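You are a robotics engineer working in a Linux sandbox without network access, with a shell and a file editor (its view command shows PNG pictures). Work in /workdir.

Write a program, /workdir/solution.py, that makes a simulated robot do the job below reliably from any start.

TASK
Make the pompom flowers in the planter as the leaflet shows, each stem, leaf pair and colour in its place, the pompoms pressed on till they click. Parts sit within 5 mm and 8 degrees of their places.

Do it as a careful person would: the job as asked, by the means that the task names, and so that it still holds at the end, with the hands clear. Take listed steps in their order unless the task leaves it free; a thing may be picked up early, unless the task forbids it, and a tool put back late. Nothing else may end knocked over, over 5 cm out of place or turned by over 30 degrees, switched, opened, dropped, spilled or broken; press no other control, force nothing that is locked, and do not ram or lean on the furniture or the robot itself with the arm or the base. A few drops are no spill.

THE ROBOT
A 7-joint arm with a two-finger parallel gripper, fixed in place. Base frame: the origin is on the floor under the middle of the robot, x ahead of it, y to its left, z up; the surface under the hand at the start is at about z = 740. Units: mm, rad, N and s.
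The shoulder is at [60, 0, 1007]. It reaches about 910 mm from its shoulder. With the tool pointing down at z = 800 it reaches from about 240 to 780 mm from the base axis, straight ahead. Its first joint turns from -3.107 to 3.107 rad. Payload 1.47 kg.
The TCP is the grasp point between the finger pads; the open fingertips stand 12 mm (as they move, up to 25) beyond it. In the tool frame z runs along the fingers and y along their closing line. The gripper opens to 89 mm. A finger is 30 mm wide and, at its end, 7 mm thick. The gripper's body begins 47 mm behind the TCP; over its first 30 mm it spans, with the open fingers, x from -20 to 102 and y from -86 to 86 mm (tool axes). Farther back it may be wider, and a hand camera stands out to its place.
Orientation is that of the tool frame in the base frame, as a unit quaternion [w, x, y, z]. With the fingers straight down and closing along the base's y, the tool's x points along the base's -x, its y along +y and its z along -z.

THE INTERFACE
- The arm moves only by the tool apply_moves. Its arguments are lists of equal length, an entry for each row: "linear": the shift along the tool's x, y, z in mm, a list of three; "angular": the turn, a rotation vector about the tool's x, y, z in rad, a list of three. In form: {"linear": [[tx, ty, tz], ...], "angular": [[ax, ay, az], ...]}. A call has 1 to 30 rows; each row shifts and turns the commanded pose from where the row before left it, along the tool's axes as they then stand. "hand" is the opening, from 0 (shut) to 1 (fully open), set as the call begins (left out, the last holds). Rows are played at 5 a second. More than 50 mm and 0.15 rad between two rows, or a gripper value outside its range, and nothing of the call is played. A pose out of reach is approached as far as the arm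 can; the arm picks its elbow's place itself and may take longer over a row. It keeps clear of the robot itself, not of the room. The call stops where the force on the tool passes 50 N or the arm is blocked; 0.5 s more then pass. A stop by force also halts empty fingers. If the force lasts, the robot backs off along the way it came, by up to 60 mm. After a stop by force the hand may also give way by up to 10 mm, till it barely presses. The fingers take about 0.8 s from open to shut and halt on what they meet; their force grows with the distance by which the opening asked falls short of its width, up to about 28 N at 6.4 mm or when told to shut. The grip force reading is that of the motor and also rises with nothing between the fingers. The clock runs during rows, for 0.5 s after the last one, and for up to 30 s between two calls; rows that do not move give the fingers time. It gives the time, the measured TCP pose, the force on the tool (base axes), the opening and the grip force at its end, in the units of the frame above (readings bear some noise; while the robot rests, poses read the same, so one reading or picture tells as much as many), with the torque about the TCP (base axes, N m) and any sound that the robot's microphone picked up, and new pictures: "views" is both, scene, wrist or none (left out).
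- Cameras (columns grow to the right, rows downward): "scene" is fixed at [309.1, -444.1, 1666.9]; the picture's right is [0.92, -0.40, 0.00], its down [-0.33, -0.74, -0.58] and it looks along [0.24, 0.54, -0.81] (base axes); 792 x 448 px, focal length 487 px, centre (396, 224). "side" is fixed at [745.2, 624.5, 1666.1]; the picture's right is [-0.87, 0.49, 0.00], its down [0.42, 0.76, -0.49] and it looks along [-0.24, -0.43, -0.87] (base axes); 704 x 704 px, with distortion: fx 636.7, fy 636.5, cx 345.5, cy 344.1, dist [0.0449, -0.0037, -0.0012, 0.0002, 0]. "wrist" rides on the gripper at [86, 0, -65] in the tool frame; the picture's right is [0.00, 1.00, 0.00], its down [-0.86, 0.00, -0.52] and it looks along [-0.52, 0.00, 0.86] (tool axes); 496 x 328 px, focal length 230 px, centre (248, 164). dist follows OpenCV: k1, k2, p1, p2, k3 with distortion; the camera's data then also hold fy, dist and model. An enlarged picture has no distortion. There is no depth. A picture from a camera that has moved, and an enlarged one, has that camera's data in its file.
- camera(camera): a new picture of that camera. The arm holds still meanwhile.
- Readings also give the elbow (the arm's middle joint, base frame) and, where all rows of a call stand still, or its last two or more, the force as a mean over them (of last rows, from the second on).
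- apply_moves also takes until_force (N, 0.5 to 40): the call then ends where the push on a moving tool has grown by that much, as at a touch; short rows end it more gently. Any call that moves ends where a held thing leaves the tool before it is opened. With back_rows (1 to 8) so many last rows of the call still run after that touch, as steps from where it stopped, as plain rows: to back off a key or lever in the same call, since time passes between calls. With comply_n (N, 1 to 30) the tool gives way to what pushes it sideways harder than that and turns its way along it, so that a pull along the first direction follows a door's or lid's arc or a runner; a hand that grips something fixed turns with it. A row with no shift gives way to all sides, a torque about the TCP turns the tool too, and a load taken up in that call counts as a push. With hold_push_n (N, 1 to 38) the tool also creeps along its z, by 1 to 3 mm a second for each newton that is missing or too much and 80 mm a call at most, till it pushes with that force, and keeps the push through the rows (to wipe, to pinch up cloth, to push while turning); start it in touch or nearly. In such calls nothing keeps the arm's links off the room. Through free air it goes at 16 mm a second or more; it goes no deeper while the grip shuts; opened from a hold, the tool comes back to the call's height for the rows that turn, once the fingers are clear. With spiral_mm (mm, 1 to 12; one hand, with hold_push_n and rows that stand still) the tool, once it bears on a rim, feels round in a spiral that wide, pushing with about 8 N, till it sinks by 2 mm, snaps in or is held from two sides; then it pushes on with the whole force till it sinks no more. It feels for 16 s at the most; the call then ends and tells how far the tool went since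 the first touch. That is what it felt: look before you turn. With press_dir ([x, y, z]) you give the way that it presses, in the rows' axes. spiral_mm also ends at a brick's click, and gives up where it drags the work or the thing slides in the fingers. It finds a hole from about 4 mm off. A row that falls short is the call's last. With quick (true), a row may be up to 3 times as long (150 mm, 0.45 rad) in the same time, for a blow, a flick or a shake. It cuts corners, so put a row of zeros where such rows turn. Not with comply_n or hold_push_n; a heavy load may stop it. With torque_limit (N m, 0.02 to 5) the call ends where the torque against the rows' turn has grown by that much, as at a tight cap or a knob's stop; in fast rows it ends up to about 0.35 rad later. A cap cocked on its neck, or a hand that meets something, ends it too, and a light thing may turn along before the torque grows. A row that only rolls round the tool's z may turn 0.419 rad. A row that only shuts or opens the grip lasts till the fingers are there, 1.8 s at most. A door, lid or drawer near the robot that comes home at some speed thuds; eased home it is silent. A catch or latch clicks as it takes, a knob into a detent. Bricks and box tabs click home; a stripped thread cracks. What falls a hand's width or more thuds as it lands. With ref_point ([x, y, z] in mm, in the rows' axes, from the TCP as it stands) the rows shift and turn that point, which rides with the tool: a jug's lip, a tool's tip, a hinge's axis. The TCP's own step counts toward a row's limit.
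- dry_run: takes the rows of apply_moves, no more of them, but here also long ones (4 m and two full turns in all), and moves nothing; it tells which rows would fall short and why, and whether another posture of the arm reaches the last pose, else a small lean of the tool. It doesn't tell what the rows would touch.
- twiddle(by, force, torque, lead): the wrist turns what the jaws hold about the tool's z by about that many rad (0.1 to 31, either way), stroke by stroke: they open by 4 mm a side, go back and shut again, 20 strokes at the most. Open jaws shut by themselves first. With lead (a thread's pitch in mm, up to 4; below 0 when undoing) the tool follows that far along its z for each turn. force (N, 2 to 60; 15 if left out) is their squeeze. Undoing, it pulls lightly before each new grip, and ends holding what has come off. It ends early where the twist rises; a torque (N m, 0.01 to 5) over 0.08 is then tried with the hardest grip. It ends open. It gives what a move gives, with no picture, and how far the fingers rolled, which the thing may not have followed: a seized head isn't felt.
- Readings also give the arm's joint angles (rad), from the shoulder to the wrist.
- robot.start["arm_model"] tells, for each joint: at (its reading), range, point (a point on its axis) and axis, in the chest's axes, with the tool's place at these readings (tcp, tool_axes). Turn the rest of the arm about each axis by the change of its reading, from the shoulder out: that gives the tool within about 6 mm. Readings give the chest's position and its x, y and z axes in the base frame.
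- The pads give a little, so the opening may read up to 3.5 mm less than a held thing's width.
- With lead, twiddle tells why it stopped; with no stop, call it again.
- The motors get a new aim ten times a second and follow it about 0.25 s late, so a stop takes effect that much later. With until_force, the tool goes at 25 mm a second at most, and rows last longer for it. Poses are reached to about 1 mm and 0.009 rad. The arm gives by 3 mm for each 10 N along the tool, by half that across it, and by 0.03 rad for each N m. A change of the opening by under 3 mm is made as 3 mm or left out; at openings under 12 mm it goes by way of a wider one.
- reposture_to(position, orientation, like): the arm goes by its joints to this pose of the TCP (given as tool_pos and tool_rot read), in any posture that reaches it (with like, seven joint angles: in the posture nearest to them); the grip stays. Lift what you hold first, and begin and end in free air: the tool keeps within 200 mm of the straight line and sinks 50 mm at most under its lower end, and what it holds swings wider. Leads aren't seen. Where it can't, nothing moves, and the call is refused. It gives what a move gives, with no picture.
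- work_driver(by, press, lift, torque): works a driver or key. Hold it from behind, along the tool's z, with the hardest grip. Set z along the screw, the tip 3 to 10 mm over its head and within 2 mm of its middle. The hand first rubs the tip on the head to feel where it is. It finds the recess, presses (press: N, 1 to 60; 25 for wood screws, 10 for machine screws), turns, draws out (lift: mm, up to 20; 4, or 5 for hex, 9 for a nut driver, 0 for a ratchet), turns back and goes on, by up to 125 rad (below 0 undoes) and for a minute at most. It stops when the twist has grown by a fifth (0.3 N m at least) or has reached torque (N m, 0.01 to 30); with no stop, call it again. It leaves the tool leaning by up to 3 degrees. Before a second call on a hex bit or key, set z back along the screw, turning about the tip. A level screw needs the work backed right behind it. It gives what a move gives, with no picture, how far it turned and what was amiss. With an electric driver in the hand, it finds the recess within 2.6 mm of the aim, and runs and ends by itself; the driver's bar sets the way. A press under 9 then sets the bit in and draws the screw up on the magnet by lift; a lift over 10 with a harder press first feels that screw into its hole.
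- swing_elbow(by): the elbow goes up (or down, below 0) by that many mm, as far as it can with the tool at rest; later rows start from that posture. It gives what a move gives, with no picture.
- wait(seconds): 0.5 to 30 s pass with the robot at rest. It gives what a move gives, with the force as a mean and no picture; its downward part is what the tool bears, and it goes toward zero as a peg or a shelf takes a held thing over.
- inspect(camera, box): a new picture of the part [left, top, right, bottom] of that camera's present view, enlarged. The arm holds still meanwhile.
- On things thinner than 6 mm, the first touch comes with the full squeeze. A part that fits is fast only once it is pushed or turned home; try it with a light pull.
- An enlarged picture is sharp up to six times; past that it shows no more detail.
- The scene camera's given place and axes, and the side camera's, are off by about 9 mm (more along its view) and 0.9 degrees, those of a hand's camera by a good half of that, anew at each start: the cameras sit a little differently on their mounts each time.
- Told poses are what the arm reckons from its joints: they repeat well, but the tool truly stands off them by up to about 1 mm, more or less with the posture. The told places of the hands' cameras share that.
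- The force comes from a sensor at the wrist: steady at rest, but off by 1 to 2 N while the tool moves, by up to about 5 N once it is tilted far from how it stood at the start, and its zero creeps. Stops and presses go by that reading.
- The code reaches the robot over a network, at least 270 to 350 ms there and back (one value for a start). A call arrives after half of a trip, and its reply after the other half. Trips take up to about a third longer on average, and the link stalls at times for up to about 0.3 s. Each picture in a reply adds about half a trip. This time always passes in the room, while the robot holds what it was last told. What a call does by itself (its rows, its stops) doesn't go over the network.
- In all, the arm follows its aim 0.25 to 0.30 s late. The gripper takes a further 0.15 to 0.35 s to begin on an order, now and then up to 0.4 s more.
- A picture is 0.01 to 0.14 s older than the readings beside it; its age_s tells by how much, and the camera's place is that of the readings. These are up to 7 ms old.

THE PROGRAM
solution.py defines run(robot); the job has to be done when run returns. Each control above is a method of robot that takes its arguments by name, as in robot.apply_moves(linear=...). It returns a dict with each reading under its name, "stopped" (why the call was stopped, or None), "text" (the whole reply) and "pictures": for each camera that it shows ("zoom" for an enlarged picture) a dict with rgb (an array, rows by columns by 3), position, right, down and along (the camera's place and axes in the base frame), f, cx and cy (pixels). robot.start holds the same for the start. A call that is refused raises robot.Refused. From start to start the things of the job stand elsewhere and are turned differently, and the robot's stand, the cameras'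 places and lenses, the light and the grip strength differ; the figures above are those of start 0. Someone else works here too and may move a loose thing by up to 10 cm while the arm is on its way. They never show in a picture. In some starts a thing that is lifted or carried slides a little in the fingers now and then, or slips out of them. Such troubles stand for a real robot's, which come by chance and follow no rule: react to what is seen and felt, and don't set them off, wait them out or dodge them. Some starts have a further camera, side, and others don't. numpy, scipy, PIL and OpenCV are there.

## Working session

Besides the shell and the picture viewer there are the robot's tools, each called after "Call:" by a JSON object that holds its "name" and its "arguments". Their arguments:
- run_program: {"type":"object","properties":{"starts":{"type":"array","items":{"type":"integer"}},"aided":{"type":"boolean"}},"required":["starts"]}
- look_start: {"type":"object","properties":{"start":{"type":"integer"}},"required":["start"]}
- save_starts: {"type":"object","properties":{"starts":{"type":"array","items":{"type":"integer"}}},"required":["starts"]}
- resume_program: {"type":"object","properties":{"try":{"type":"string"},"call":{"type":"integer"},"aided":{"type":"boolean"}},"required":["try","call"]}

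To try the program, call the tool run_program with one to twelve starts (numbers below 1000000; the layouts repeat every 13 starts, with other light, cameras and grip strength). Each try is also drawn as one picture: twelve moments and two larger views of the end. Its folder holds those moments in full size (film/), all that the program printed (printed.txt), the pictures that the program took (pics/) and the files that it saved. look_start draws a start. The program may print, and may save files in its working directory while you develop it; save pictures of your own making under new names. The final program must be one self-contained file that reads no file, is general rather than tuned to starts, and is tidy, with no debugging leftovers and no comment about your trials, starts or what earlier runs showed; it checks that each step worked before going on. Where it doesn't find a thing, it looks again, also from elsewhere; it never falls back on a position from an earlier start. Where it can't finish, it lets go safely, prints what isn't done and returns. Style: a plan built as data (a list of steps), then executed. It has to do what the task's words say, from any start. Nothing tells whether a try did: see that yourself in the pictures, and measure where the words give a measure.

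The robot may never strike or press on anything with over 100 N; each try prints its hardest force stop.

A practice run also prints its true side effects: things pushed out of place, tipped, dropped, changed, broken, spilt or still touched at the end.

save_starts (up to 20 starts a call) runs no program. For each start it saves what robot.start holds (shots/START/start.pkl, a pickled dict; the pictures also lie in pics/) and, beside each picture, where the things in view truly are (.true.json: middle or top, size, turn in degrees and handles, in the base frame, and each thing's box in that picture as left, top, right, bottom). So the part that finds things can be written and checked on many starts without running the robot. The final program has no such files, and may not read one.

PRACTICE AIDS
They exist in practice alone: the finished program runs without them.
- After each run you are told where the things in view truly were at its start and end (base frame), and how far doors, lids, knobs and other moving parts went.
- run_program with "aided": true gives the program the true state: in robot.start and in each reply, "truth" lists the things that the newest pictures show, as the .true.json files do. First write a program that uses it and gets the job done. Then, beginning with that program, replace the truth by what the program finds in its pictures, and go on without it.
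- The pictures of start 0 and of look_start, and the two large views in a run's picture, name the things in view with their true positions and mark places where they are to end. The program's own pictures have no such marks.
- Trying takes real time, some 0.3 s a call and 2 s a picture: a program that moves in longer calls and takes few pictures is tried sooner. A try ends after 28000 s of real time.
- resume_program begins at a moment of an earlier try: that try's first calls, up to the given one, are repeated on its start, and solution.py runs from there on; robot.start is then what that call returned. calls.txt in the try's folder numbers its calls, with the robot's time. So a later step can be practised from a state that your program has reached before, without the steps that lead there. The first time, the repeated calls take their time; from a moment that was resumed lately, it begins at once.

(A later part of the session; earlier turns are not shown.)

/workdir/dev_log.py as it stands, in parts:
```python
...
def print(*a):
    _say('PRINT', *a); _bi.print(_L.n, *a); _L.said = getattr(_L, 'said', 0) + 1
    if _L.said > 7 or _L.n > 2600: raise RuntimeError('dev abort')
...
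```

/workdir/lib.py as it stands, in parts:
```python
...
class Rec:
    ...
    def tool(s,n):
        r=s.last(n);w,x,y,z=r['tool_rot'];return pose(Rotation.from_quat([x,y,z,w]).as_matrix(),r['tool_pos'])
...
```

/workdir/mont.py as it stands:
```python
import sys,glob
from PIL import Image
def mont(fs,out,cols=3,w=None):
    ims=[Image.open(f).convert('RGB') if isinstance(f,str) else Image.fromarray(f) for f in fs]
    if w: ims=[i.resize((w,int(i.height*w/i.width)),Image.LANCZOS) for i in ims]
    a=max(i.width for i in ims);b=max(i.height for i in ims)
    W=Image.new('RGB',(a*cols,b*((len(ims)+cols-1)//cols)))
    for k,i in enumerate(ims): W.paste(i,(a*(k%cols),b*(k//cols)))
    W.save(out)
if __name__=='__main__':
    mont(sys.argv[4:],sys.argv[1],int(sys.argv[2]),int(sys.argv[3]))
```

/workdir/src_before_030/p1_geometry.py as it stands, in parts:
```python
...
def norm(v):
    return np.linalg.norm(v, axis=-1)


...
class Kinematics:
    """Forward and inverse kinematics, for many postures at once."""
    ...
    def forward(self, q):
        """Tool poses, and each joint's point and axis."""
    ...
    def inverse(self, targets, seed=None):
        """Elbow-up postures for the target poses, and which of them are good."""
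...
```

View /workdir/runs/030_start202/film.png

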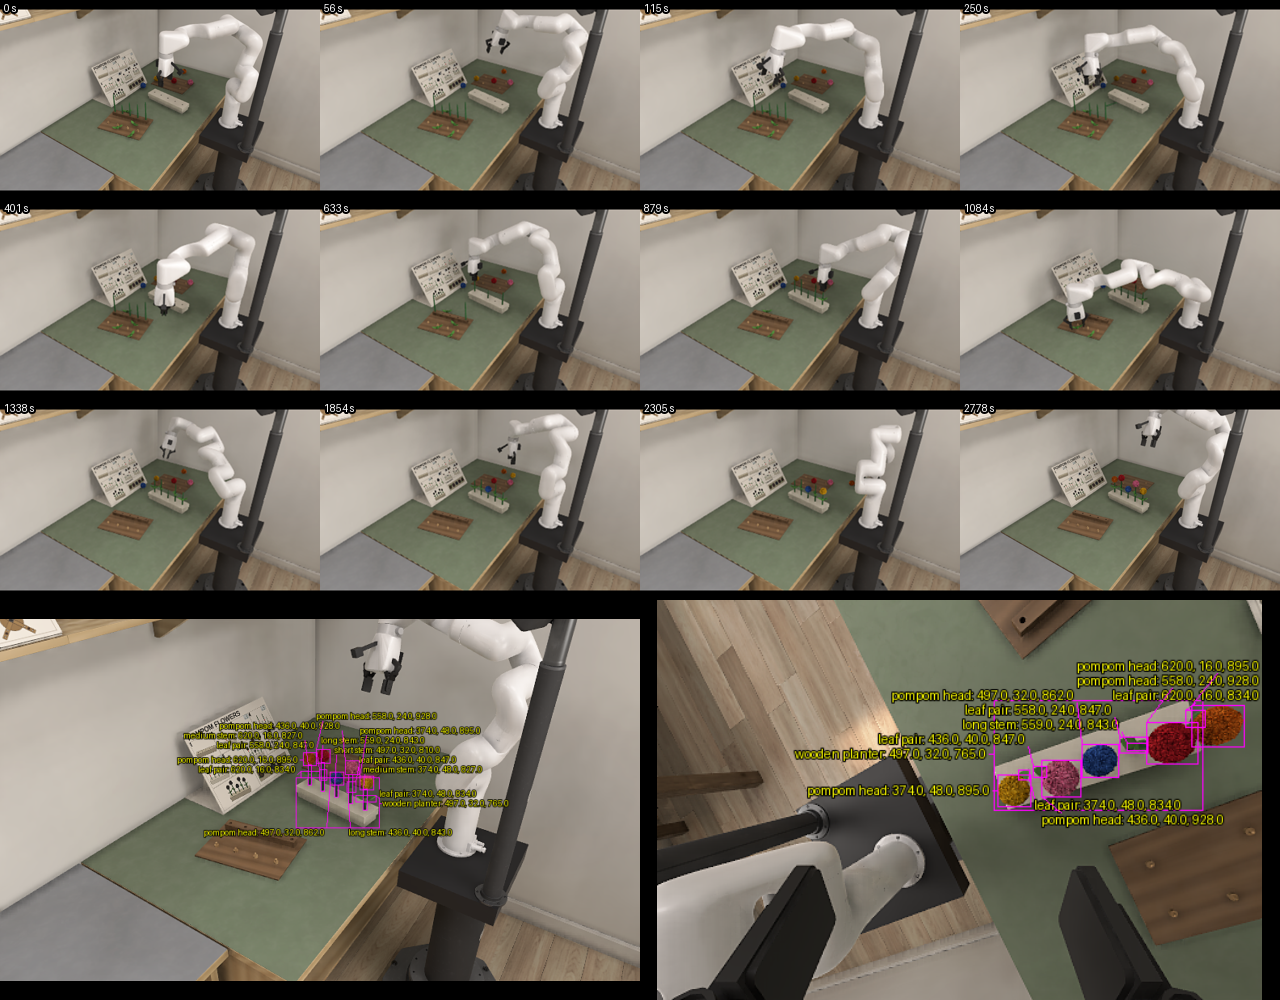

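Call:
{"name": "run_program", "arguments": {"starts": [210,209,203,202,206,207], "aided": true}}

```text
start 210: the program ran to its end; ended at 1934 s after 778 calls; force stops 0; side effects: none; picture: runs/033_start210/film.png
truly, at the start (base frame, mm): wooden planter middle [511.0, 6.0, 765.0], turned 128.0 degrees; medium stem middle [567.0, 252.0, 807.0], turned -90.0 degrees; leaf pair middle [555.0, 385.0, 756.0], turned -142.0 degrees; long stem middle [735.0, 252.0, 823.0], turned -90.0 degrees; leaf pair middle [739.0, 413.0, 756.0], turned 168.0 degrees; short stem middle [679.0, 252.0, 790.0], turned -90.0 degrees; long stem middle [511.0, 252.0, 823.0], turned -90.0 degrees; leaf pair middle [636.0, 351.0, 756.0], turned -126.0 degrees; medium stem middle [623.0, 252.0, 807.0], turned -90.0 degrees; leaf pair middle [466.0, 425.0, 750.0], turned 146.0 degrees; pompom head middle [623.0, -245.0, 766.0], turned 110.0 degrees; pompom head middle [657.0, -350.0, 767.0], turned 68.0 degrees; pompom head middle [723.0, -207.0, 766.0], turned 170.0 degrees; pompom head middle [531.0, -198.0, 766.0], turned -178.0 degrees; pompom head middle [521.0, -294.0, 766.0], turned -112.0 degrees; stem board middle [623.0, 312.0, 754.0], turned -90.0 degrees
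truly, at the end (base frame, mm): wooden planter middle [511.0, 6.0, 765.0], turned 128.0 degrees; medium stem middle [436.0, 104.0, 827.0], turned -93.0 degrees; leaf pair middle [587.0, -92.0, 834.0], turned 160.0 degrees; long stem middle [549.0, -43.0, 843.0], turned -121.0 degrees; leaf pair middle [549.0, -43.0, 847.0], turned 93.0 degrees; short stem middle [511.0, 6.0, 810.0], turned -123.0 degrees; long stem middle [474.0, 55.0, 843.0], turned -106.0 degrees; leaf pair middle [474.0, 55.0, 848.0], turned 90.0 degrees; medium stem middle [587.0, -92.0, 827.0], turned -121.0 degrees; leaf pair middle [436.0, 104.0, 834.0], turned -15.0 degrees; pompom head middle [436.0, 104.0, 895.0], turned 167.0 degrees; pompom head middle [474.0, 55.0, 928.0], turned 37.0 degrees; pompom head middle [511.0, 6.0, 862.0], turned -177.0 degrees; pompom head middle [549.0, -43.0, 928.0], turned -111.0 degrees; pompom head middle [587.0, -92.0, 895.0], turned -129.0 degrees
778 All five flowers are built.
turns 1 calls 778 pics 210 sim 1934 real 1414 cpu 90

start 209: the program ran to its end; ended at 3184 s after 1203 calls; force stops 0; side effects: none; picture: runs/033_start209/film.png
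truly, at the start (base frame, mm): wooden planter middle [573.0, -73.0, 765.0], turned 21.0 degrees; medium stem middle [566.0, 232.0, 807.0], turned -90.0 degrees; leaf pair middle [649.0, 302.0, 755.0], turned 166.0 degrees; long stem middle [734.0, 231.0, 823.0], turned -90.0 degrees; leaf pair middle [648.0, 160.0, 749.0], turned -176.0 degrees; short stem middle [678.0, 231.0, 790.0], turned -90.0 degrees; long stem middle [510.0, 232.0, 823.0], turned -90.0 degrees; leaf pair middle [584.0, 379.0, 756.0], turned 94.0 degrees; medium stem middle [622.0, 231.0, 807.0], turned -90.0 degrees; leaf pair middle [506.0, 300.0, 756.0], turned 28.0 degrees; pompom head middle [571.0, -395.0, 766.0], turned -156.0 degrees; pompom head middle [706.0, -429.0, 766.0], turned 89.0 degrees; pompom head middle [673.0, -248.0, 766.0], turned -77.0 degrees; pompom head middle [615.0, -305.0, 766.0], turned -39.0 degrees; pompom head middle [467.0, -421.0, 766.0], turned -141.0 degrees
truly, at the end (base frame, mm): wooden planter middle [573.0, -73.0, 765.0], turned 21.0 degrees; medium stem middle [688.0, -28.0, 827.0], turned -110.0 degrees; leaf pair middle [515.0, -96.0, 847.0], turned 165.0 degrees; long stem middle [515.0, -96.0, 843.0], turned -116.0 degrees; leaf pair middle [457.0, -118.0, 834.0], turned -123.0 degrees; short stem middle [573.0, -73.0, 810.0], turned -132.0 degrees; long stem middle [631.0, -50.0, 843.0], turned -136.0 degrees; leaf pair middle [631.0, -50.0, 847.0], turned 168.0 degrees; medium stem middle [457.0, -118.0, 827.0], turned -135.0 degrees; leaf pair middle [688.0, -28.0, 834.0], turned 58.0 degrees; pompom head middle [688.0, -28.0, 895.0], turned -146.0 degrees; pompom head middle [631.0, -50.0, 928.0], turned 162.0 degrees; pompom head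 middle [573.0, -73.0, 862.0], turned -121.0 degrees; pompom head middle [515.0, -96.0, 928.0], turned -98.0 degrees; pompom head middle [457.0, -118.0, 895.0], turned -145.0 degrees
79 short stem at hole 3: stopped on the way: stopped in row 1: the held thing left the tool; the commanded pose is now the measured one
416 leaf pair at hole 2: the leaf pair isn't where it was
1203 All five flowers are built.
turns 2 calls 1203 pics 309 sim 3184 real 2132 cpu 161

start 203: the program ran to its end; ended at 2731 s after 1095 calls; force stops 0; side effects: none; picture: runs/033_start203/film.png
truly, at the start (base frame, mm): wooden planter middle [552.0, 70.0, 765.0], turned -56.0 degrees; medium stem middle [548.0, 301.0, 807.0], turned -87.0 degrees; leaf pair middle [703.0, 463.0, 756.0], turned -123.0 degrees; long stem middle [716.0, 308.0, 823.0], turned -87.0 degrees; leaf pair middle [623.0, 435.0, 756.0], turned 15.0 degrees; short stem middle [660.0, 306.0, 790.0], turned -87.0 degrees; long stem middle [493.0, 298.0, 823.0], turned -87.0 degrees; leaf pair middle [582.0, 370.0, 756.0], turned 122.0 degrees; medium stem middle [604.0, 303.0, 807.0], turned -87.0 degrees; leaf pair middle [516.0, 433.0, 756.0], turned 94.0 degrees; pompom head middle [730.0, -73.0, 761.0], turned -166.0 degrees; pompom head middle [603.0, -271.0, 766.0], turned 142.0 degrees; pompom head middle [542.0, -106.0, 761.0], turned -135.0 degrees; pompom head middle [374.0, -349.0, 761.0], turned 157.0 degrees; pompom head middle [555.0, -463.0, 761.0], turned 112.0 degrees; pompom board middle [621.0, -244.0, 750.0], turned -90.0 degrees
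truly, at the end (base frame, mm): wooden planter middle [552.0, 70.0, 765.0], turned -56.0 degrees; medium stem middle [483.0, 173.0, 827.0], turned -77.0 degrees; leaf pair middle [517.0, 121.0, 847.0], turned -90.0 degrees; long stem middle [586.0, 18.0, 843.0], turned -100.0 degrees; leaf pair middle [586.0, 18.0, 847.0], turned 92.0 degrees; short stem middle [552.0, 70.0, 810.0], turned -102.0 degrees; long stem middle [517.0, 121.0, 843.0], turned -124.0 degrees; leaf pair middle [621.0, -33.0, 834.0], turned -21.0 degrees; medium stem middle [621.0, -33.0, 827.0], turned -122.0 degrees; leaf pair middle [483.0, 173.0, 834.0], turned -21.0 degrees; pompom head middle [483.0, 173.0, 895.0], turned -88.0 degrees; pompom head middle [517.0, 121.0, 928.0], turned -174.0 degrees; pompom head middle [552.0, 70.0, 862.0], turned 54.0 degrees; pompom head middle [586.0, 18.0, 928.0], turned -133.0 degrees; pompom head middle [621.0, -33.0, 895.0], turned 164.0 degrees
766 orange pompom at hole 5: the orange pompom doesn't go on
1095 All five flowers are built.
turns 3 calls 1095 pics 308 sim 2731 real 1892 cpu 125

start 202: the program ran to its end; ended at 2914 s after 1151 calls; force stops 0; side effects: none; picture: runs/033_start202/film.png
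truly, at the start (base frame, mm): wooden planter middle [497.0, 33.0, 765.0], turned 173.0 degrees; medium stem middle [556.0, 306.0, 807.0], turned -80.0 degrees; leaf pair middle [543.0, 359.0, 756.0], turned -10.0 degrees; long stem middle [721.0, 337.0, 823.0], turned -80.0 degrees; leaf pair middle [612.0, 442.0, 756.0], turned -126.0 degrees; short stem middle [666.0, 327.0, 790.0], turned -80.0 degrees; long stem middle [501.0, 296.0, 823.0], turned -80.0 degrees; leaf pair middle [499.0, 451.0, 756.0], turned -89.0 degrees; medium stem middle [611.0, 317.0, 807.0], turned -80.0 degrees; leaf pair middle [673.0, 271.0, 750.0], turned 35.0 degrees; pompom head middle [749.0, -201.0, 766.0], turned 98.0 degrees; pompom head middle [488.0, -299.0, 766.0], turned 143.0 degrees; pompom head middle [778.0, -55.0, 761.0], turned 108.0 degrees; pompom head middle [609.0, -246.0, 766.0], turned 148.0 degrees; pompom head middle [627.0, -449.0, 761.0], turned 145.0 degrees; stem board middle [600.0, 376.0, 754.0], turned -80.0 degrees
truly, at the end (base frame, mm): wooden planter middle [497.0, 33.0, 765.0], turned 173.0 degrees; medium stem middle [374.0, 48.0, 827.0], turned -99.0 degrees; leaf pair middle [559.0, 25.0, 847.0], turned -41.0 degrees; long stem middle [559.0, 25.0, 843.0], turned -120.0 degrees; leaf pair middle [436.0, 40.0, 847.0], turned -42.0 degrees; short stem middle [497.0, 33.0, 810.0], turned -100.0 degrees; long stem middle [436.0, 40.0, 843.0], turned -121.0 degrees; leaf pair middle [374.0, 48.0, 834.0], turned -154.0 degrees; medium stem middle [620.0, 17.0, 827.0], turned -117.0 degrees; leaf pair middle [620.0, 18.0, 834.0], turned -151.0 degrees; pompom head middle [374.0, 48.0, 895.0], turned 79.0 degrees; pompom head middle [436.0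, 40.0, 928.0], turned 166.0 degrees; pompom head middle [497.0, 33.0, 862.0], turned -132.0 degrees; pompom head middle [559.0, 25.0, 928.0], turned -158.0 degrees; pompom head middle [620.0, 17.0, 895.0], turned -37.0 degrees
247 leaf pair at hole 1: the leaf pair isn't where it was
354 leaf pair at hole 1: stopped on the way: stopped in row 6: the held thing left the tool; the commanded pose is now the measured one
1151 All five flowers are built.
turns 4 calls 1151 pics 332 sim 2914 real 1990 cpu 153

start 206: the program ran to its end; ended at 2943 s after 1164 calls; force stops 0; side effects: none; picture: runs/033_start206/film.png
truly, at the start (base frame, mm): wooden planter middle [564.0, 19.0, 765.0], turned -174.0 degrees; medium stem middle [550.0, 307.0, 807.0], turned -90.0 degrees; leaf pair middle [563.0, 237.0, 749.0], turned -178.0 degrees; long stem middle [718.0, 307.0, 823.0], turned -90.0 degrees; leaf pair middle [764.0, 402.0, 750.0], turned 71.0 degrees; short stem middle [662.0, 307.0, 790.0], turned -90.0 degrees; long stem middle [494.0, 306.0, 823.0], turned -90.0 degrees; leaf pair middle [565.0, 492.0, 749.0], turned -154.0 degrees; medium stem middle [606.0, 307.0, 807.0], turned -90.0 degrees; leaf pair middle [474.0, 422.0, 756.0], turned 101.0 degrees; pompom head middle [405.0, -368.0, 760.0], turned -157.0 degrees; pompom head middle [694.0, -214.0, 766.0], turned -94.0 degrees; pompom head middle [518.0, -144.0, 766.0], turned 170.0 degrees; pompom head middle [619.0, -226.0, 766.0], turned 27.0 degrees; pompom head middle [699.0, -132.0, 766.0], turned 175.0 degrees
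truly, at the end (base frame, mm): wooden planter middle [564.0, 19.0, 765.0], turned -174.0 degrees; medium stem middle [688.0, 33.0, 827.0], turned -104.0 degrees; leaf pair middle [688.0, 33.0, 834.0], turned 42.0 degrees; long stem middle [503.0, 12.0, 843.0], turned -106.0 degrees; leaf pair middle [441.0, 5.0, 834.0], turned 42.0 degrees; short stem middle [565.0, 19.0, 810.0], turned -116.0 degrees; long stem middle [626.0, 26.0, 843.0], turned -131.0 degrees; leaf pair middle [503.0, 12.0, 847.0], turned 152.0 degrees; medium stem middle [441.0, 5.0, 827.0], turned -126.0 degrees; leaf pair middle [626.0, 26.0, 847.0], turned -29.0 degrees; pompom head middle [688.0, 33.0, 895.0], turned 87.0 degrees; pompom head middle [626.0, 26.0, 928.0], turned 3.0 degrees; pompom head middle [565.0, 19.0, 862.0], turned -149.0 degrees; pompom head middle [503.0, 12.0, 928.0], turned 75.0 degrees; pompom head middle [441.0, 5.0, 895.0], turned 156.0 degrees
251 leaf pair at hole 1: stopped on the way: stopped in row 12: the held thing left the tool; the commanded pose is now the measured one
644 yellow pompom at hole 1: stopped on the way: stopped in row 11: the held thing left the tool; the commanded pose is now the measured one
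713 yellow pompom at hole 1: stopped on the way: stopped in row 9: the held thing left the tool; the commanded pose is now the measured one
1164 All five flowers are built.
turns 3 calls 1164 pics 343 sim 2943 real 1996 cpu 138

start 207: the program ran to its end; ended at 2332 s after 926 calls; force stops 0; side effects: none; picture: runs/033_start207/film.png
truly, at the start (base frame, mm): wooden planter middle [582.0, 31.0, 765.0], turned 154.0 degrees; medium stem middle [549.0, 202.0, 807.0], turned -89.0 degrees; leaf pair middle [519.0, 272.0, 756.0], turned -107.0 degrees; long stem middle [717.0, 204.0, 823.0], turned -89.0 degrees; leaf pair middle [671.0, 333.0, 756.0], turned 103.0 degrees; short stem middle [661.0, 204.0, 790.0], turned -89.0 degrees; long stem middle [493.0, 202.0, 823.0], turned -89.0 degrees; leaf pair middle [678.0, 273.0, 756.0], turned 174.0 degrees; medium stem middle [605.0, 203.0, 807.0], turned -89.0 degrees; leaf pair middle [493.0, 366.0, 756.0], turned -172.0 degrees; pompom head middle [626.0, -433.0, 766.0], turned 12.0 degrees; pompom head middle [492.0, -246.0, 766.0], turned 153.0 degrees; pompom head middle [686.0, -319.0, 766.0], turned -83.0 degrees; pompom head middle [749.0, -319.0, 766.0], turned -89.0 degrees; pompom head middle [561.0, -546.0, 761.0], turned -156.0 degrees; pompom board middle [616.0, -340.0, 750.0], turned -90.0 degrees
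truly, at the end (base frame, mm): wooden planter middle [582.0, 31.0, 765.0], turned 154.0 degrees; medium stem middle [470.0, 84.0, 827.0], turned -93.0 degrees; leaf pair middle [470.0, 85.0, 834.0], turned -171.0 degrees; long stem middle [637.0, 4.0, 843.0], turned -96.0 degrees; leaf pair middle [637.0, 4.0, 847.0], turned -63.0 degrees; short stem middle [581.0, 31.0, 810.0], turned -119.0 degrees; long stem middle [526.0, 57.0, 843.0], turned -115.0 degrees; leaf pair middle [526.0, 58.0, 847.0], turned 120.0 degrees; medium stem middle [693.0, -23.0, 827.0], turned -116.0 degrees; leaf pair middle [693.0, -23.0, 834.0], turned -171.0 degrees; pompom head middle [470.0, 84.0, 895.0], turned 32.0 degrees; pompom head middle [526.0, 57.0, 928.0], turned -172.0 degrees; pompom head middle [581.0, 31.0, 862.0], turned -8.0 degrees; pompom head middle [637.0, 4.0, 928.0], turned -55.0 degrees; pompom head middle [693.0, -23.0, 895.0], turned 176.0 degrees
234 leaf pair at hole 1: the leaf pair isn't where it was
926 All five flowers are built.
turns 2 calls 926 pics 266 sim 2332 real 1627 cpu 113
```

```bash
cd /workdir && cat > t75.py <<'E'
exec(open('lib.py').read())
for run in sorted(glob.glob('runs/%s_*'%sys.argv[1])):
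    R=Rec(run);K=Kinematics(R.calls[0][2])
    Q=np.array([r['joint angles'] for _,_,r in R.calls if 'joint angles' in r]);P=K.forward(Q)[1]
    print(run,'repostures',sum(c[0]=='reposture_to' for c in R.calls),'swings',sum(c[0]=='swing_elbow' for c in R.calls),'short',sum('out of reach' in c[2]['text'] for c in R.calls),'min wrist radius %.0f'%norm((P[:,5]-K.shoulder)[:,:2]).min(),'max q3 %.2f'%abs(Q[3:,2]).max(),'elbow x min %.0f'%P[:,3,0].min())
E
python t75.py 033; python t75.py 029; cat lg.sh; ./lg.sh 033_start203 640 775 'refit|choose' | cut -c1-210
```

```text
runs/033_start202 repostures 1 swings 9 short 0 min wrist radius 196 max q3 1.25 elbow x min -83
runs/033_start203 repostures 1 swings 11 short 0 min wrist radius 190 max q3 0.98 elbow x min -45
runs/033_start206 repostures 3 swings 18 short 0 min wrist radius 93 max q3 2.78 elbow x min -94
runs/033_start207 repostures 1 swings 5 short 0 min wrist radius 244 max q3 1.03 elbow x min -25
runs/033_start209 repostures 65 swings 35 short 0 min wrist radius 227 max q3 2.89 elbow x min -11
runs/033_start210 repostures 1 swings 0 short 0 min wrist radius 254 max q3 1.01 elbow x min -5
runs/029_start156 repostures 1 swings 8 short 1 min wrist radius 23 max q3 1.21 elbow x min -159
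runs/029_start157 repostures 1 swings 11 short 0 min wrist radius 128 max q3 1.67 elbow x min -88
runs/029_start158 repostures 89 swings 41 short 0 min wrist radius 86 max q3 2.89 elbow x min -153
runs/029_start159 repostures 2 swings 12 short 2 min wrist radius 50 max q3 2.91 elbow x min -148
runs/029_start160 repostures 2 swings 16 short 0 min wrist radius 30 max q3 2.58 elbow x min -150
runs/029_start161 repostures 12 swings 12 short 0 min wrist radius 106 max q3 2.91 elbow x min -121
runs/029_start162 repostures 1 swings 9 short 0 min wrist radius 23 max q3 1.17 elbow x min -161
runs/029_start163 repostures 1 swings 9 short 0 min wrist radius 70 max q3 1.11 elbow x min -129
runs/029_start164 repostures 1 swings 9 short 0 min wrist radius 81 max q3 1.19 elbow x min -111
runs/029_start165 repostures 1 swings 7 short 0 min wrist radius 188 max q3 1.12 elbow x min -66
runs/029_start167 repostures 1 swings 8 short 0 min wrist radius 92 max q3 1.17 elbow x min -115
runs/029_start168 repostures 1 swings 5 short 0 min wrist radius 141 max q3 0.98 elbow x min -78
#!/bin/bash
# lg.sh run from to [pattern to drop]
awk -v a=$2 -v b=$3 '$1>=a && $1<=b' runs/$1/log.txt | grep -v "${4:-refit[23]\|examine\|orient\|planter_in_place.*True\|inspect.*True\| do .*None}" | sed -E 's/choose \[.*\] f [0-9.]+ /choose /; s/(rearrange <[^>]*>) \[.*\] (->|RAISED)/\1 \2/; s/stopped in row [0-9]+: the force on the tool changed by as much as was asked; the commanded pose now lies on the r[a-z ]*/touch/; s/, cpu 0\.[0-9]\)/)/; s/ +/ /g' | cut -c1-${W:-190}
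 640 1550 examine [ 555. -460.2 764. ] 62.62 -> [[<orange pompom [ 555.8 -462.6 760.5] tilt 0.0 err[ 0.8 0.4 -0.5] tilt 59>] [V636 V638 V640]] (from 634)
 652 1598 orient <orange pompom [ 555.8 -462.6 760.5] tilt 0.0 err[ 0.8 0.4 -0.5] tilt 59> [V636 V638 V640] -> None (from 640)
 652 1598 locate orange pompom -> <orange pompom [ 555.8 -462.6 760.5] tilt 0.0 err[ 0.8 0.4 -0.5] tilt 59> (from 634, cpu 1.5)
 652 1598 choose -> None (from 652)
 652 1598 choose -> <grip w40 o58 cost 0.0 at [ 0. 0. 26.8] axis [ -0. -0. -100.]> (from 652)
 657 1612 refit1 share 0.98 len 148 q 0.87 moved [-0.1 -0.2 -0. ] turned [ 0. 0. -0.] <orange pompom [ 555.7 -462.8 760.5] tilt 0.0 err[ 0.7 0.2 -0.5] tilt 59>
 659 1617 refit1 share 1.00 len 145 q 0.90 moved [-0. 0.3 -0. ] turned [ 0. -0. -0.] <orange pompom [ 555.7 -462.5 760.5] tilt 0.0 err[ 0.7 0.5 -0.5] tilt 59>
 665 1629 take <orange pompom [ 555.8 -462.6 760.5] tilt 0.0 err[ 0.8 0.4 -49.5] tilt 60> <grip w40 o58 cost 0.0 at [ 0. 0. 26.8] axis [ -0. -0. -100.]> -> None (from 652)
 668 1656 ! [ 309.6 -465.4 768.4] F [0.2, -0.8, 0.4] op 42.0 touch
 671 1662 lay_down -> None (from 665)
 671 1662 rearrange <orange pompom [ 555.8 -462.6 760.5] tilt 0.0 err[ -47.2 -191.6 -5.5] tilt 0> -> None (from 652, cpu 1.5)
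 677 1674 examine [ 310.1 -465. 760.3] 62.62 -> [[<orange pompom [ 309.1 -465.3 759.7] tilt 0.0 err[ 0.1 0.7 -1.3] tilt 59>] [V673 V675 V677]] (from 671, cpu 1.0)
 687 1716 orient <orange pompom [ 309.1 -465.3 759.7] tilt 0.0 err[ 0.1 0.7 -1.3] tilt 59> [V673 V675 V677] -> None (from 677)
 687 1716 locate orange pompom -> <orange pompom [ 309.1 -465.3 759.7] tilt 0.0 err[ 0.1 0.7 -1.3] tilt 59> (from 671, cpu 1.5)
 687 1716 choose -> <grip w40 o58 cost 0.7 at [ 0. -0. 26.8] axis [ -0. -0. -100.]> (from 687)
 692 1732 refit1 share 1.00 len 140 q 0.88 moved [0.1 0.2 0. ] turned [-0. 0. -0.] <orange pompom [ 309.2 -465.2 759.7] tilt 0.0 err[ 0.2 0.8 -1.3] tilt 59>
 694 1737 refit1 share 1.00 len 145 q 0.88 moved [-0.1 0.6 0. ] turned [-0. -0. -0.] <orange pompom [ 309. -464.6 759.7] tilt 0.0 err[ 0. 1.4 -1.3] tilt 59>
 700 1749 take <orange pompom [ 309.1 -465.3 759.7] tilt 0.0 err[ -0.9 -0.3 -51.3] tilt 60> <grip w40 o58 cost 0.7 at [ 0. -0. 26.8] axis [ -0. -0. -100.]> -> None (from 687)
 702 1754 planter_in_place V702 -> True (from 702)
 704 1756 refit1 share 0.94 len 80 q 0.83 moved [-0.3 0.1 0.7] turned [ 0. -0. 0.] <orange pompom [620. -32.9 948.8] tilt 0.3 err[ 0. 0.1 -0.2] tilt 60>
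 704 1756 refit1 share 0.98 len 70 q 0.89 moved [ 0.3 0. -0. ] turned [-0.1 0.3 0. ] <medium stem [621.2 -33. 827.1] tilt 0.4 err[0.2 0. 0.1] tilt 0>
 704 1756 aim orange pompom@2 V704 -> [[621.6 -32.8 888.3] [0. 0. 1.]] (from 704)
 708 1763 ! [622.5 -33.4 914.9] F [0.0, -0.9, 1.0] op 42.0 touch
 709 1765 ! [622.6 -33.3 914.9] F [0.1, -1.1, 1.4] op 42.0 touch
 709 1765 lower [621.6 -32.8 888.3] [0. 0. 1.] 13.70 -> [-0.21 True] (from 704)
 712 1770 refit1 share 0.94 len 80 q 0.82 moved [-0.2 0.1 0.6] turned [ 0. -0. 0.] <orange pompom [619.7 -33.1 947.1] tilt 0.2 err[-0.3 0.9 -0.9] tilt 60>
 712 1770 refit1 share 0.94 len 70 q 0.86 moved [ 0.3 0. -0. ] turned [-0.2 0.2 -0. ] <medium stem [621.2 -33. 827.1] tilt 0.3 err[0.2 0. 0.1] tilt 0>
 712 1770 aim orange pompom@2 V712 -> [[621.4 -32.7 888.3] [0. 0. 1.]] (from 712)
 716 1776 ! [622.7 -32.6 914.8] F [-0.2, -0.7, 0.9] op 42.0 touch
 717 1778 ! [623.5 -33.6 914.9] F [0.1, -0.7, 0.9] op 42.0 touch
 717 1778 lower [621.4 -32.7 888.3] [0. 0. 1.] 13.70 -> [-0.11 True] (from 712)
 720 1782 refit1 share 0.94 len 78 q 0.81 moved [ 0.2 -0.2 0.3] turned [ 0. -0. 0.] <orange pompom [621.3 -32.9 948.2] tilt 0.1 err[-0.7 0.1 -0.8] tilt 60>
 720 1782 refit1 share 0.92 len 72 q 0.85 moved [ 0.3 -0.3 -0. ] turned [-0.1 0.1 0. ] <medium stem [621.2 -33.3 827.1] tilt 0.2 err[ 0.2 -0.3 0.1] tilt 0>
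 720 1782 aim orange pompom@2 V720 -> [[621.4 -33.2 888.3] [0. 0. 1.]] (from 720)
 724 1789 ! [622.9 -32.1 914.9] F [0.2, -0.8, 0.6] op 42.0 touch
 725 1791 ! [624. -32. 914.8] F [0.1, -0.7, 0.8] op 42.0 touch
 725 1791 lower [622.3 -31.9 888.3] [0. 0. 1.] 13.70 -> [0.26 True] (from 720)
 728 1795 refit1 share 0.91 len 80 q 0.83 moved [-0.1 0. 0.4] turned [ 0. -0. 0.] <orange pompom [621.2 -32.6 947.9] tilt 0.1 err[-0.8 0.4 -0.1] tilt 60>
 728 1795 refit1 share 0.98 len 70 q 0.90 moved [ 0.2 -0.1 -0. ] turned [-0.1 0.2 0. ] <medium stem [621.1 -33.1 827.1] tilt 0.2 err[ 0.1 -0.1 0.1] tilt 0>
 728 1795 aim orange pompom@2 V728 -> [[621.3 -33. 888.3] [0. 0. 1.]] (from 728)
 732 1802 ! [621.1 -34.7 914.6] F [-0.2, -0.8, 1.0] op 42.0 touch
 733 1804 ! [621.8 -34.6 914.8] F [-0.4, -0.9, 0.9] op 42.0 touch
 733 1804 lower [620.4 -34.3 888.3] [0. 0. 1.] 13.70 -> [0.06 True] (from 728)
 736 1808 refit1 share 0.94 len 80 q 0.83 moved [-0.2 0.1 0.4] turned [ 0. -0. 0.] <orange pompom [621.1 -33. 948.3] tilt 0.5 err[-0.9 -0. -0.7] tilt 60>
 736 1808 refit1 share 0.98 len 72 q 0.90 moved [ 0.1 -0. -0. ] turned [-0.1 0.2 0. ] <medium stem [621. -33. 827.1] tilt 0.2 err[ 0. -0. 0.1] tilt 0>
 736 1808 aim orange pompom@2 V736 -> [[621.2 -32.9 888.3] [0. 0. 1.]] (from 736)
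 740 1815 ! [623.5 -34.4 914.8] F [-0.1, -0.6, 1.1] op 42.0 touch
 741 1817 ! [624.5 -34.5 914.7] F [0.0, -0.6, 1.3] op 42.0 touch
 741 1817 lower [622.5 -33.8 888.3] [0. 0. 1.] 13.70 -> [0.18 True] (from 736)
 744 1821 refit1 share 0.97 len 80 q 0.82 moved [ 0. -0.1 0.2] turned [ 0. -0. 0.] <orange pompom [621. -33.1 948.4] tilt 0.1 err[-1. 0.9 -0.6] tilt 60>
 744 1821 refit1 share 0.94 len 72 q 0.90 moved [ 0.1 -0.1 -0. ] turned [-0.2 0.1 -0. ] <medium stem [621. -33.1 827.1] tilt 0.2 err[ 0. -0.1 0.1] tilt 0>
 744 1821 aim orange pompom@2 V744 -> [[621.1 -32.9 888.3] [0. 0. 1.]] (from 744)
 748 1828 ! [620.3 -32.5 914.9] F [0.0, -0.8, 1.0] op 42.0 touch
 749 1830 ! [621.4 -32.5 915. ] F [0.0, -0.7, 1.3] op 42.0 touch
 749 1830 lower [619.8 -31.9 888.3] [0. 0. 1.] 13.70 -> [-0.03 True] (from 744)
 752 1834 refit1 share 0.94 len 80 q 0.82 moved [ 0. -0.1 0.4] turned [ 0. -0. 0.] <orange pompom [620.9 -32.4 948. ] tilt 0.1 err[-1.1 0.6 -1. ] tilt 60>
 752 1834 refit1 share 0.92 len 74 q 0.88 moved [ 0.3 0. -0. ] turned [-0.2 0.1 -0. ] <medium stem [621.2 -33. 827.1] tilt 0.3 err[ 0.2 -0. 0.1] tilt 0>
 752 1834 aim orange pompom@2 V752 -> [[621.3 -32.7 888.3] [0. 0. 1.]] (from 752)
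 756 1841 ! [624.6 -30.8 914.8] F [0.2, -0.8, 0.9] op 42.0 touch
 757 1843 ! [625. -30.7 914.8] F [0.1, -0.6, 1.2] op 42.0 touch
 757 1843 lower [623.2 -30.2 888.3] [0. 0. 1.] 13.70 -> [0.31 True] (from 752)
 760 1847 refit1 share 0.97 len 80 q 0.83 moved [-0.2 0.1 0. ] turned [ 0. -0. 0.] <orange pompom [620.8 -32.9 948. ] tilt 0.1 err[-1.2 0.1 -1. ] tilt 60>
 760 1847 refit1 share 0.94 len 72 q 0.89 moved [ 0.3 0. -0. ] turned [-0.3 0.2 -0. ] <medium stem [621.2 -33. 827.1] tilt 0.3 err[0.2 0. 0.1] tilt 0>
 760 1847 aim orange pompom@2 V760 -> [[621.4 -32.7 888.3] [0. 0. 1.]] (from 760)
 764 1854 ! [621.3 -35.6 914.8] F [0.1, -0.6, 0.5] op 42.0 touch
 765 1856 ! [621.7 -35.6 914.8] F [0.2, -0.5, 1.1] op 42.0 touch
 765 1856 lower [619.5 -35.3 888.3] [0. 0. 1.] 13.70 -> [0.48 True] (from 760)
 766 1858 PRINT orange pompom at hole 5: the orange pompom doesn't go on
 770 1878 ! [344.5 368.6 768.4] F [-0.2, -0.6, 0.2] op 42.0 touch
 773 1884 lay_down -> None (from 767)
```

```bash
cd /workdir && cat > t76.py <<'E'
exec(open('lib.py').read())
R=Rec(sys.argv[1]);K=Kinematics(R.calls[0][2])
print([n for n,c in enumerate(R.calls) if c[0]=='reposture_to'])
for n in range(int(sys.argv[2]),int(sys.argv[3])):
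    name,kw,r=R.calls[n]
    if 'joint angles' in r and name not in('camera','inspect') and len(kw.get('linear',[0,0]))>1:
        print(n,name[:7],len(kw.get('linear',[])),np.round(r['tool_pos']),np.array(r['joint angles']),'ideal',K.inverse(R.tool(n))[0][0][:3],kw.get('by',''),np.round(kw.get('like',[]),1))
E
python t76.py 033_start209 0 70 | cut -c1-330
```

```text
[2, 705, 717, 725, 730, 734, 738, 744, 749, 755, 763, 768, 779, 784, 799, 808, 812, 816, 820, 826, 831, 836, 841, 849, 855, 867, 871, 886, 895, 902, 908, 913, 926, 931, 935, 943, 947, 951, 955, 959, 964, 969, 977, 982, 993, 1001, 1005, 1009, 1013, 1019, 1024, 1030, 1036, 1044, 1049, 1061, 1066, 1078, 1082, 1086, 1091, 1096, 1103
0 start 0 [ 391.  -26. 1106.] [ 1.21 -0.85 -0.77  2.05 -0.56  1.75 -2.6 ] ideal [-0.08 -0.48 -0.  ]  []
2 repostu 0 [ 480.  -13. 1059.] [-0.02 -0.2  -0.01  1.99 -0.    1.35 -1.6 ] ideal [-0.03 -0.2  -0.  ]  [-0.  -0.2 -0.   2.  -0.   1.4 -1.6]
9 apply_m 29 [ 519.  197. 1060.] [ 0.12  0.07  0.3   1.69 -0.02  1.38  1.99] ideal [0.4  0.07 0.  ]  []
11 apply_m 17 [ 520. -305. 1061.] [-0.46  0.26 -0.14  1.45  0.04  1.43  0.96] ideal [-0.58  0.26  0.  ]  []
13 apply_m 29 [ 520. -255. 1060.] [-0.6   0.17  0.11  1.57 -0.02  1.41 -2.06] ideal [-0.5   0.16 -0.  ]  []
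15 apply_m 17 [ 519.  244. 1062.] [-0.04  0.16  0.58  1.6  -0.09  1.41 -1.02] ideal [0.49 0.14 0.  ]  []
17 apply_m 12 [657. -19. 985.] [-0.24  0.45  0.27  1.41 -0.12  1.31 -0.66] ideal [-0.03  0.44  0.  ]  []
19 apply_m 10 [ 601.  -13. 1124.] [-0.24  0.27  0.27  1.25 -0.07  1.63 -0.68] ideal [-0.02  0.26 -0.  ]  []
21 apply_m 12 [572.  24. 986.] [-0.3   0.13  0.37  1.84 -0.05  1.18 -1.66] ideal [ 0.05  0.13 -0.  ]  []
23 apply_m 9 [ 510.  -21. 1102.] [-0.49 -0.09  0.2   1.8   0.46  1.51 -2.44] ideal [-0.28 -0.09  0.  ]  []
25 apply_m 9 [ 438. -167.  985.] [-0.65 -0.2   0.22  2.2   0.05  1.14 -2.55] ideal [-0.42 -0.19  0.  ]  []
27 apply_m 20 [ 491. -218. 1103.] [-0.89 -0.23  0.33  1.97  0.22  1.11 -0.63] ideal [-0.52 -0.21  0.  ]  []
29 apply_m 11 [ 516. -223.  985.] [-0.83  0.12  0.39  1.85 -0.05  1.18 -0.07] ideal [-0.46  0.12  0.  ]  []
31 apply_m 8 [ 633. -137. 1103.] [-0.67  0.16  0.47  1.57 -0.05  1.13  0.14] ideal [-0.25  0.15  0.  ]  []
33 apply_m 13 [ 631.  231. 1008.] [-0.23  0.32  0.69  1.69 -0.24  0.91  0.54] ideal [0.38 0.25 0.  ]  []
35 apply_m 20 [ 573. -378. 1010.] [-0.9   0.34  0.3   1.6  -0.09  0.92  0.46] ideal [-0.64  0.32  0.  ]  []
37 apply_m 15 [ 673.   50. 1101.] [-0.41  0.29  0.57  1.44 -0.12  1.17  0.85] ideal [0.06 0.25 0.  ]  []
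39 apply_m 22 [ 534.  -58. 1124.] [-0.53  0.21  0.24  1.36  0.34  1.81  2.55] ideal [-0.33  0.21  0.  ]  []
41 apply_m 15 [ 564.  203. 1087.] [ 0.16  0.37  0.56  1.3  -0.6   1.71  2.42] ideal [ 0.57  0.33 -0.  ]  []
43 apply_m 12 [ 529.  308. 1086.] [ 0.26  0.47  0.74  1.23 -0.73  1.75  1.62] ideal [ 0.77  0.38 -0.  ]  []
45 apply_m 26 [ 396.  449. 1114.] [ 0.15  0.66  1.36  1.15 -0.66  1.78 -0.8 ] ideal [ 0.93  0.34 -0.  ]  []
47 swing_e 0 [ 396.  449. 1114.] [ 0.46  0.4   0.66  1.18 -0.24  1.64 -1.02] ideal [0.93 0.34 0.  ] 35.25471284793548 []
48 apply_m 15 [ 411.  254. 1125.] [ 0.18 -0.07  0.65  1.69 -0.38  1.65 -2.67] ideal [ 0.87 -0.05 -0.  ]  []
50 apply_m 8 [ 374.  331. 1114.] [ 0.17 -0.07  0.61  1.69  0.04  1.52 -2.36] ideal [ 0.81 -0.06 -0.  ]  []
52 apply_m 11 [ 554.  143. 1086.] [-0.17  0.28  0.31  1.4   0.33  1.66 -2.31] ideal [0.08 0.27 0.  ]  []
54 apply_m 11 [ 598.  326. 1108.] [ 0.3   0.31  0.31  1.36 -0.11  1.19 -1.14] ideal [0.54 0.29 0.  ]  []
56 apply_m 15 [ 647.  235. 1092.] [ 0.29  0.31  0.11  1.38 -0.03  1.16  0.04] ideal [0.38 0.31 0.  ]  []
58 apply_m 12 [ 536.  346. 1103.] [ 0.39  0.15  0.29  1.57 -0.12  1.13 -0.69] ideal [ 0.65  0.14 -0.  ]  []
60 apply_m 26 [ 626.   33. 1123.] [ 0.11  0.09 -0.1   1.58  0.14  1.2   1.37] ideal [0.01 0.09 0.  ]  []
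62 apply_m 8 [681. 104. 986.] [ 0.2   0.32 -0.05  1.67  0.1   0.86  1.48] ideal [0.15 0.32 0.  ]  []
64 apply_m 9 [ 623.  245. 1001.] [ 0.49  0.25 -0.08  1.73  0.    0.86  2.5 ] ideal [ 0.42  0.25 -0.  ]  []
66 apply_m 29 [572. 271. 979.] [ 0.23  0.38  0.32  1.54 -0.12  1.24 -0.48] ideal [0.49 0.36 0.  ]  []
```

```bash
cd /workdir && python t76.py 033_start209 688 770 | tail -n +2 | cut -c1-200; python t76.py 029_start158 0 1 | head -1 | cut -c1-200
```

```text
689 swing_e 0 [ 408. -482.  817.] [-0.86  0.76 -0.33  1.43  0.65  1.28  0.33] ideal [-1.09  0.73  0.  ] 17.21254803017041 []
690 apply_m 24 [ 660. -229.  979.] [-0.12  0.91 -0.22  0.7  -0.24  1.72 -0.28] ideal [-0.21  0.91 -0.  ]  []
691 apply_m 8 [ 660. -227.  808.] [-0.1   0.95 -0.2   1.12 -0.26  1.28 -0.14] ideal [-0.22  0.94 -0.  ]  []
693 apply_m 19 [ 688. -284.  965.] [-0.09  0.69 -0.4   1.18 -0.03  1.13  0.94] ideal [-0.34  0.67 -0.  ]  []
694 apply_m 18 [ 641. -334.  957.] [ 0.13  0.45 -0.69  1.85  0.42  0.37  2.37] ideal [-0.51  0.35 -0.01]  []
695 apply_m 9 [ 551. -282.  799.] [-0.34  0.45 -0.04  2.3   0.64 -0.24  2.11] ideal [-0.22  0.44 -0.28]  []
699 apply_m 17 [ 481. -268. 1013.] [ 1.65  0.3  -2.27  2.24  0.32  0.73  1.31] ideal [-0.56 -0.19 -0.  ]  []
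700 apply_m 17 [ 527. -384.  959.] [ 1.8  -0.67 -2.19  1.4  -0.55  1.35 -0.12] ideal [-0.69  0.48 -0.  ]  []
701 swing_e 0 [ 526. -385.  960.] [ 2.16 -0.5  -2.76  1.42 -0.19  1.26 -0.32] ideal [-0.69  0.47 -0.  ] 26.186389588696557 []
702 apply_m 6 [ 526. -385.  850.] [ 2.02 -0.64 -2.59  1.59 -0.38  1.02 -0.2 ] ideal [-0.69  0.57 -0.  ]  []
704 apply_m 14 [ 416. -300. 1156.] [ 1.76 -0.01 -2.46  1.49 -0.    1.65 -0.41] ideal [-0.7  0.   0. ]  []
705 repostu 0 [ 415. -300. 1155.] [ 1.75  0.   -2.46  1.5   0.    1.64 -0.41] ideal [-0.7 -0.   0. ]  [-0.7 -0.   0.   1.5  0.   1.6 -0.4]
706 apply_m 8 [ 573. -394.  973.] [ 2.12 -0.73 -2.5   1.1  -0.42  1.43 -0.19] ideal [-0.65  0.65 -0.  ]  []
707 apply_m 7 [ 570. -394.  822.] [ 2.06 -0.85 -2.52  1.36 -0.5   1.09 -0.14] ideal [-0.66  0.75  0.  ]  []
709 apply_m 9 [ 571. -395.  780.] [ 2.08 -0.91 -2.57  1.38 -0.52  1.01 -0.13] ideal [-0.66  0.82  0.  ]  []
714 apply_m 10 [ 572. -395.  823.] [ 2.06 -0.85 -2.52  1.35 -0.5   1.09 -0.14] ideal [-0.66  0.75  0.  ]  []
715 swing_e 0 [ 571. -395.  823.] [ 2.3  -0.77 -2.89  1.37 -0.19  1.02 -0.3 ] ideal [-0.66  0.75  0.  ] 17.397059014520437 []
716 apply_m 14 [ 421. -293. 1156.] [ 1.76 -0.   -2.44  1.5  -0.    1.64 -0.39] ideal [-0.68  0.    0.  ]  []
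717 repostu 0 [ 421. -293. 1155.] [ 1.76 -0.   -2.44  1.5  -0.    1.64 -0.39] ideal [-0.68  0.    0.  ]  [-0.7 -0.   0.   1.5  0.   1.6 -0.4]
718 apply_m 6 [ 395. -380.  982.] [ 1.7  -0.13 -2.52  1.87 -0.08  1.16 -0.08] ideal [-0.85  0.11  0.  ]  []
719 apply_m 10 [ 324. -399.  784.] [ 1.66 -0.37 -2.64  2.2  -0.29  0.64  0.27] ideal [-0.99  0.33 -0.  ]  []
720 apply_m 14 [ 324. -400.  767.] [ 1.67 -0.42 -2.66  2.2  -0.34  0.6   0.29] ideal [-0.99  0.37 -0.  ]  []
723 apply_m 10 [ 324. -400.  817.] [ 1.6  -0.3  -2.57  2.18 -0.25  0.72  0.23] ideal [-0.99  0.26 -0.  ]  []
724 apply_m 15 [ 416. -299. 1155.] [ 1.48  0.01 -2.18  1.51  0.    1.64  0.06] ideal [-0.7 -0.  -0. ]  []
725 repostu 0 [ 416. -299. 1155.] [ 1.48  0.01 -2.18  1.5   0.    1.64  0.06] ideal [-0.7 -0.  -0. ]  [-0.7 -0.   0.   1.5  0.   1.6  0.1]
726 apply_m 14 [ 347. -232. 1022.] [ 1.67  0.37 -2.24  2.13 -0.13  1.41 -0.95] ideal [-0.44 -0.21 -0.  ]  []
728 swing_e 0 [ 347. -232. 1022.] [ 1.99  0.27 -2.5   2.12 -0.24  1.43 -0.84] ideal [-0.44 -0.21 -0.  ] 12.371311539429826 []
729 apply_m 8 [ 470. -221. 1155.] [ 1.9  -0.   -2.39  1.5  -0.    1.64 -0.72] ideal [-0.49  0.   -0.  ]  []
730 repostu 0 [ 470. -221. 1156.] [ 1.9  -0.01 -2.39  1.49 -0.01  1.64 -0.72] ideal [-0.49  0.   -0.  ]  [-0.5 -0.   0.   1.5  0.   1.6 -0.7]
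731 apply_m 10 [ 465. -386. 1008.] [ 2.1  -0.48 -2.51  1.38 -0.66  1.61 -0.03] ideal [-0.59  0.41 -0.  ]  []
733 apply_m 9 [ 445. -261. 1156.] [ 1.81 -0.01 -2.4   1.49 -0.01  1.65 -0.16] ideal [-0.6   0.01  0.  ]  []
734 repostu 0 [ 445. -261. 1156.] [ 1.8   0.   -2.4   1.5  -0.    1.64 -0.17] ideal [-0.59 -0.   -0.  ]  [-0.6 -0.   0.   1.5  0.   1.6 -0.2]
735 apply_m 12 [ 307. -489.  996.] [ 1.7  -0.3  -2.54  1.67 -0.63  1.34  0.02] ideal [-0.92  0.25 -0.  ]  []
737 apply_m 11 [ 416. -299. 1155.] [ 1.66  0.01 -2.36  1.5   0.    1.64 -0.07] ideal [-0.7 -0.  -0. ]  []
738 repostu 0 [ 415. -300. 1155.] [ 1.66  0.01 -2.36  1.51  0.    1.64 -0.07] ideal [-0.7  -0.01 -0.  ]  [-0.7 -0.   0.   1.5  0.   1.6 -0.1]
739 apply_m 6 [ 454. -251.  985.] [ 1.93 -0.27 -2.21  1.77 -0.55  1.54  0.19] ideal [-0.38  0.17 -0.  ]  []
740 apply_m 9 [ 453. -253.  801.] [ 2.02 -0.56 -2.35  1.97 -0.81  1.22  0.47] ideal [-0.41  0.41 -0.  ]  []
742 swing_e 0 [ 454. -253.  801.] [ 2.39 -0.44 -2.77  1.99 -0.6   1.09  0.33] ideal [-0.41  0.41 -0.  ] 19.484517900114497 []
743 apply_m 15 [ 480. -200. 1155.] [ 2.02 -0.01 -2.46  1.49 -0.01  1.65  0.24] ideal [-0.44  0.   -0.  ]  []
744 repostu 0 [ 480. -200. 1156.] [ 2.02 -0.01 -2.46  1.49 -0.01  1.65  0.24] ideal [-0.44  0.01 -0.  ]  [-0.4 -0.   0.   1.5  0.   1.6  0.2]
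745 apply_m 17 [ 140. -330.  975.] [ 1.03  0.29 -2.66  2.29  0.49  1.44  0.63] ideal [-1.59 -0.26  0.  ]  []
746 apply_m 8 [ 138. -331.  815.] [ 0.96 -0.04 -2.5   2.5   0.45  0.92  0.57] ideal [-1.54  0.03  0.  ]  []
748 apply_m 20 [ 415. -300. 1155.] [ 1.35  0.01 -2.05  1.5   0.    1.64  0.55] ideal [-0.7 -0.  -0. ]  []
749 repostu 0 [ 415. -300. 1155.] [ 1.35  0.01 -2.05  1.5   0.    1.64  0.55] ideal [-0.7 -0.  -0. ]  [-0.7 -0.   0.   1.5  0.   1.6  0.5]
750 apply_m 8 [ 341. -464.  981.] [ 1.67 -0.79 -2.29  1.04 -0.48  1.92  0.64] ideal [-1.02  0.65 -0.  ]  []
751 swing_e 0 [ 341. -464.  981.] [ 1.91 -0.68 -2.77  1.06 -0.2   1.85  0.48] ideal [-1.02  0.65 -0.  ] 21.060765306490566 []
752 apply_m 8 [ 340. -465.  806.] [ 1.74 -0.84 -2.59  1.37 -0.38  1.45  0.6 ] ideal [-1.02  0.76 -0.  ]  []
754 apply_m 16 [ 415. -298. 1154.] [ 1.58  0.01 -2.28  1.51  0.01  1.63  0.38] ideal [-0.7  -0.01 -0.  ]  []
755 repostu 0 [ 416. -299. 1155.] [ 1.58  0.   -2.28  1.5  -0.    1.64  0.39] ideal [-0.7 -0.  -0. ]  [-0.7 -0.   0.   1.5  0.   1.6  0.4]
756 apply_m 20 [ 263. -233.  982.] [ 1.95  0.53 -2.6   2.46 -0.17  1.27 -1.72] ideal [-0.56 -0.44 -0.  ]  []
757 swing_e 0 [ 263. -233.  982.] [ 2.18  0.47 -2.79  2.45 -0.27  1.3  -1.62] ideal [-0.56 -0.44 -0.  ] 11.851946109378332 []
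758 apply_m 7 [ 264. -233.  847.] [ 1.98  0.24 -2.58  2.66 -0.38  0.9  -1.4 ] ideal [-0.6 -0.2 -0. ]  []
762 apply_m 15 [ 437. -269. 1156.] [ 1.94  0.01 -2.57  1.51  0.01  1.64 -1.3 ] ideal [-0.62 -0.01  0.  ]  []
763 repostu 0 [ 440. -268. 1155.] [ 1.94 -0.01 -2.55  1.49 -0.01  1.65 -1.28] ideal [-0.61  0.01 -0.  ]  [-0.6  0.  -0.   1.5 -0.   1.6 -1.3]
764 apply_m 15 [ 300. -360.  971.] [ 1.54  0.15 -2.56  2.17  0.1   1.1  -0.02] ideal [-0.99 -0.13  0.  ]  []
765 apply_m 7 [ 298. -360.  844.] [ 1.47 -0.08 -2.45  2.36 -0.08  0.72  0.12] ideal [-0.99  0.06 -0.  ]  []
767 apply_m 14 [ 417. -300. 1155.] [ 1.57 -0.01 -2.26  1.49 -0.01  1.65  0.08] ideal [-0.7   0.01 -0.  ]  []
768 repostu 0 [ 416. -300. 1155.] [ 1.56  0.01 -2.26  1.51  0.    1.63  0.06] ideal [-0.7  -0.01 -0.  ]  [-0.7 -0.   0.   1.5  0.   1.6  0.1]
769 apply_m 7 [ 324. -398.  972.] [ 1.32 -0.04 -2.29  1.99 -0.03  1.13  0.09] ideal [-0.99  0.03  0.  ]  []
[2, 71, 78, 82, 100, 104, 118, 122, 126, 131, 135, 139, 146, 157, 162, 175, 179, 183, 190, 202, 206, 220, 224, 228, 232, 236, 240, 244, 248, 252, 258, 269, 274, 287, 291, 295, 301, 313, 317, 330, 338,
```

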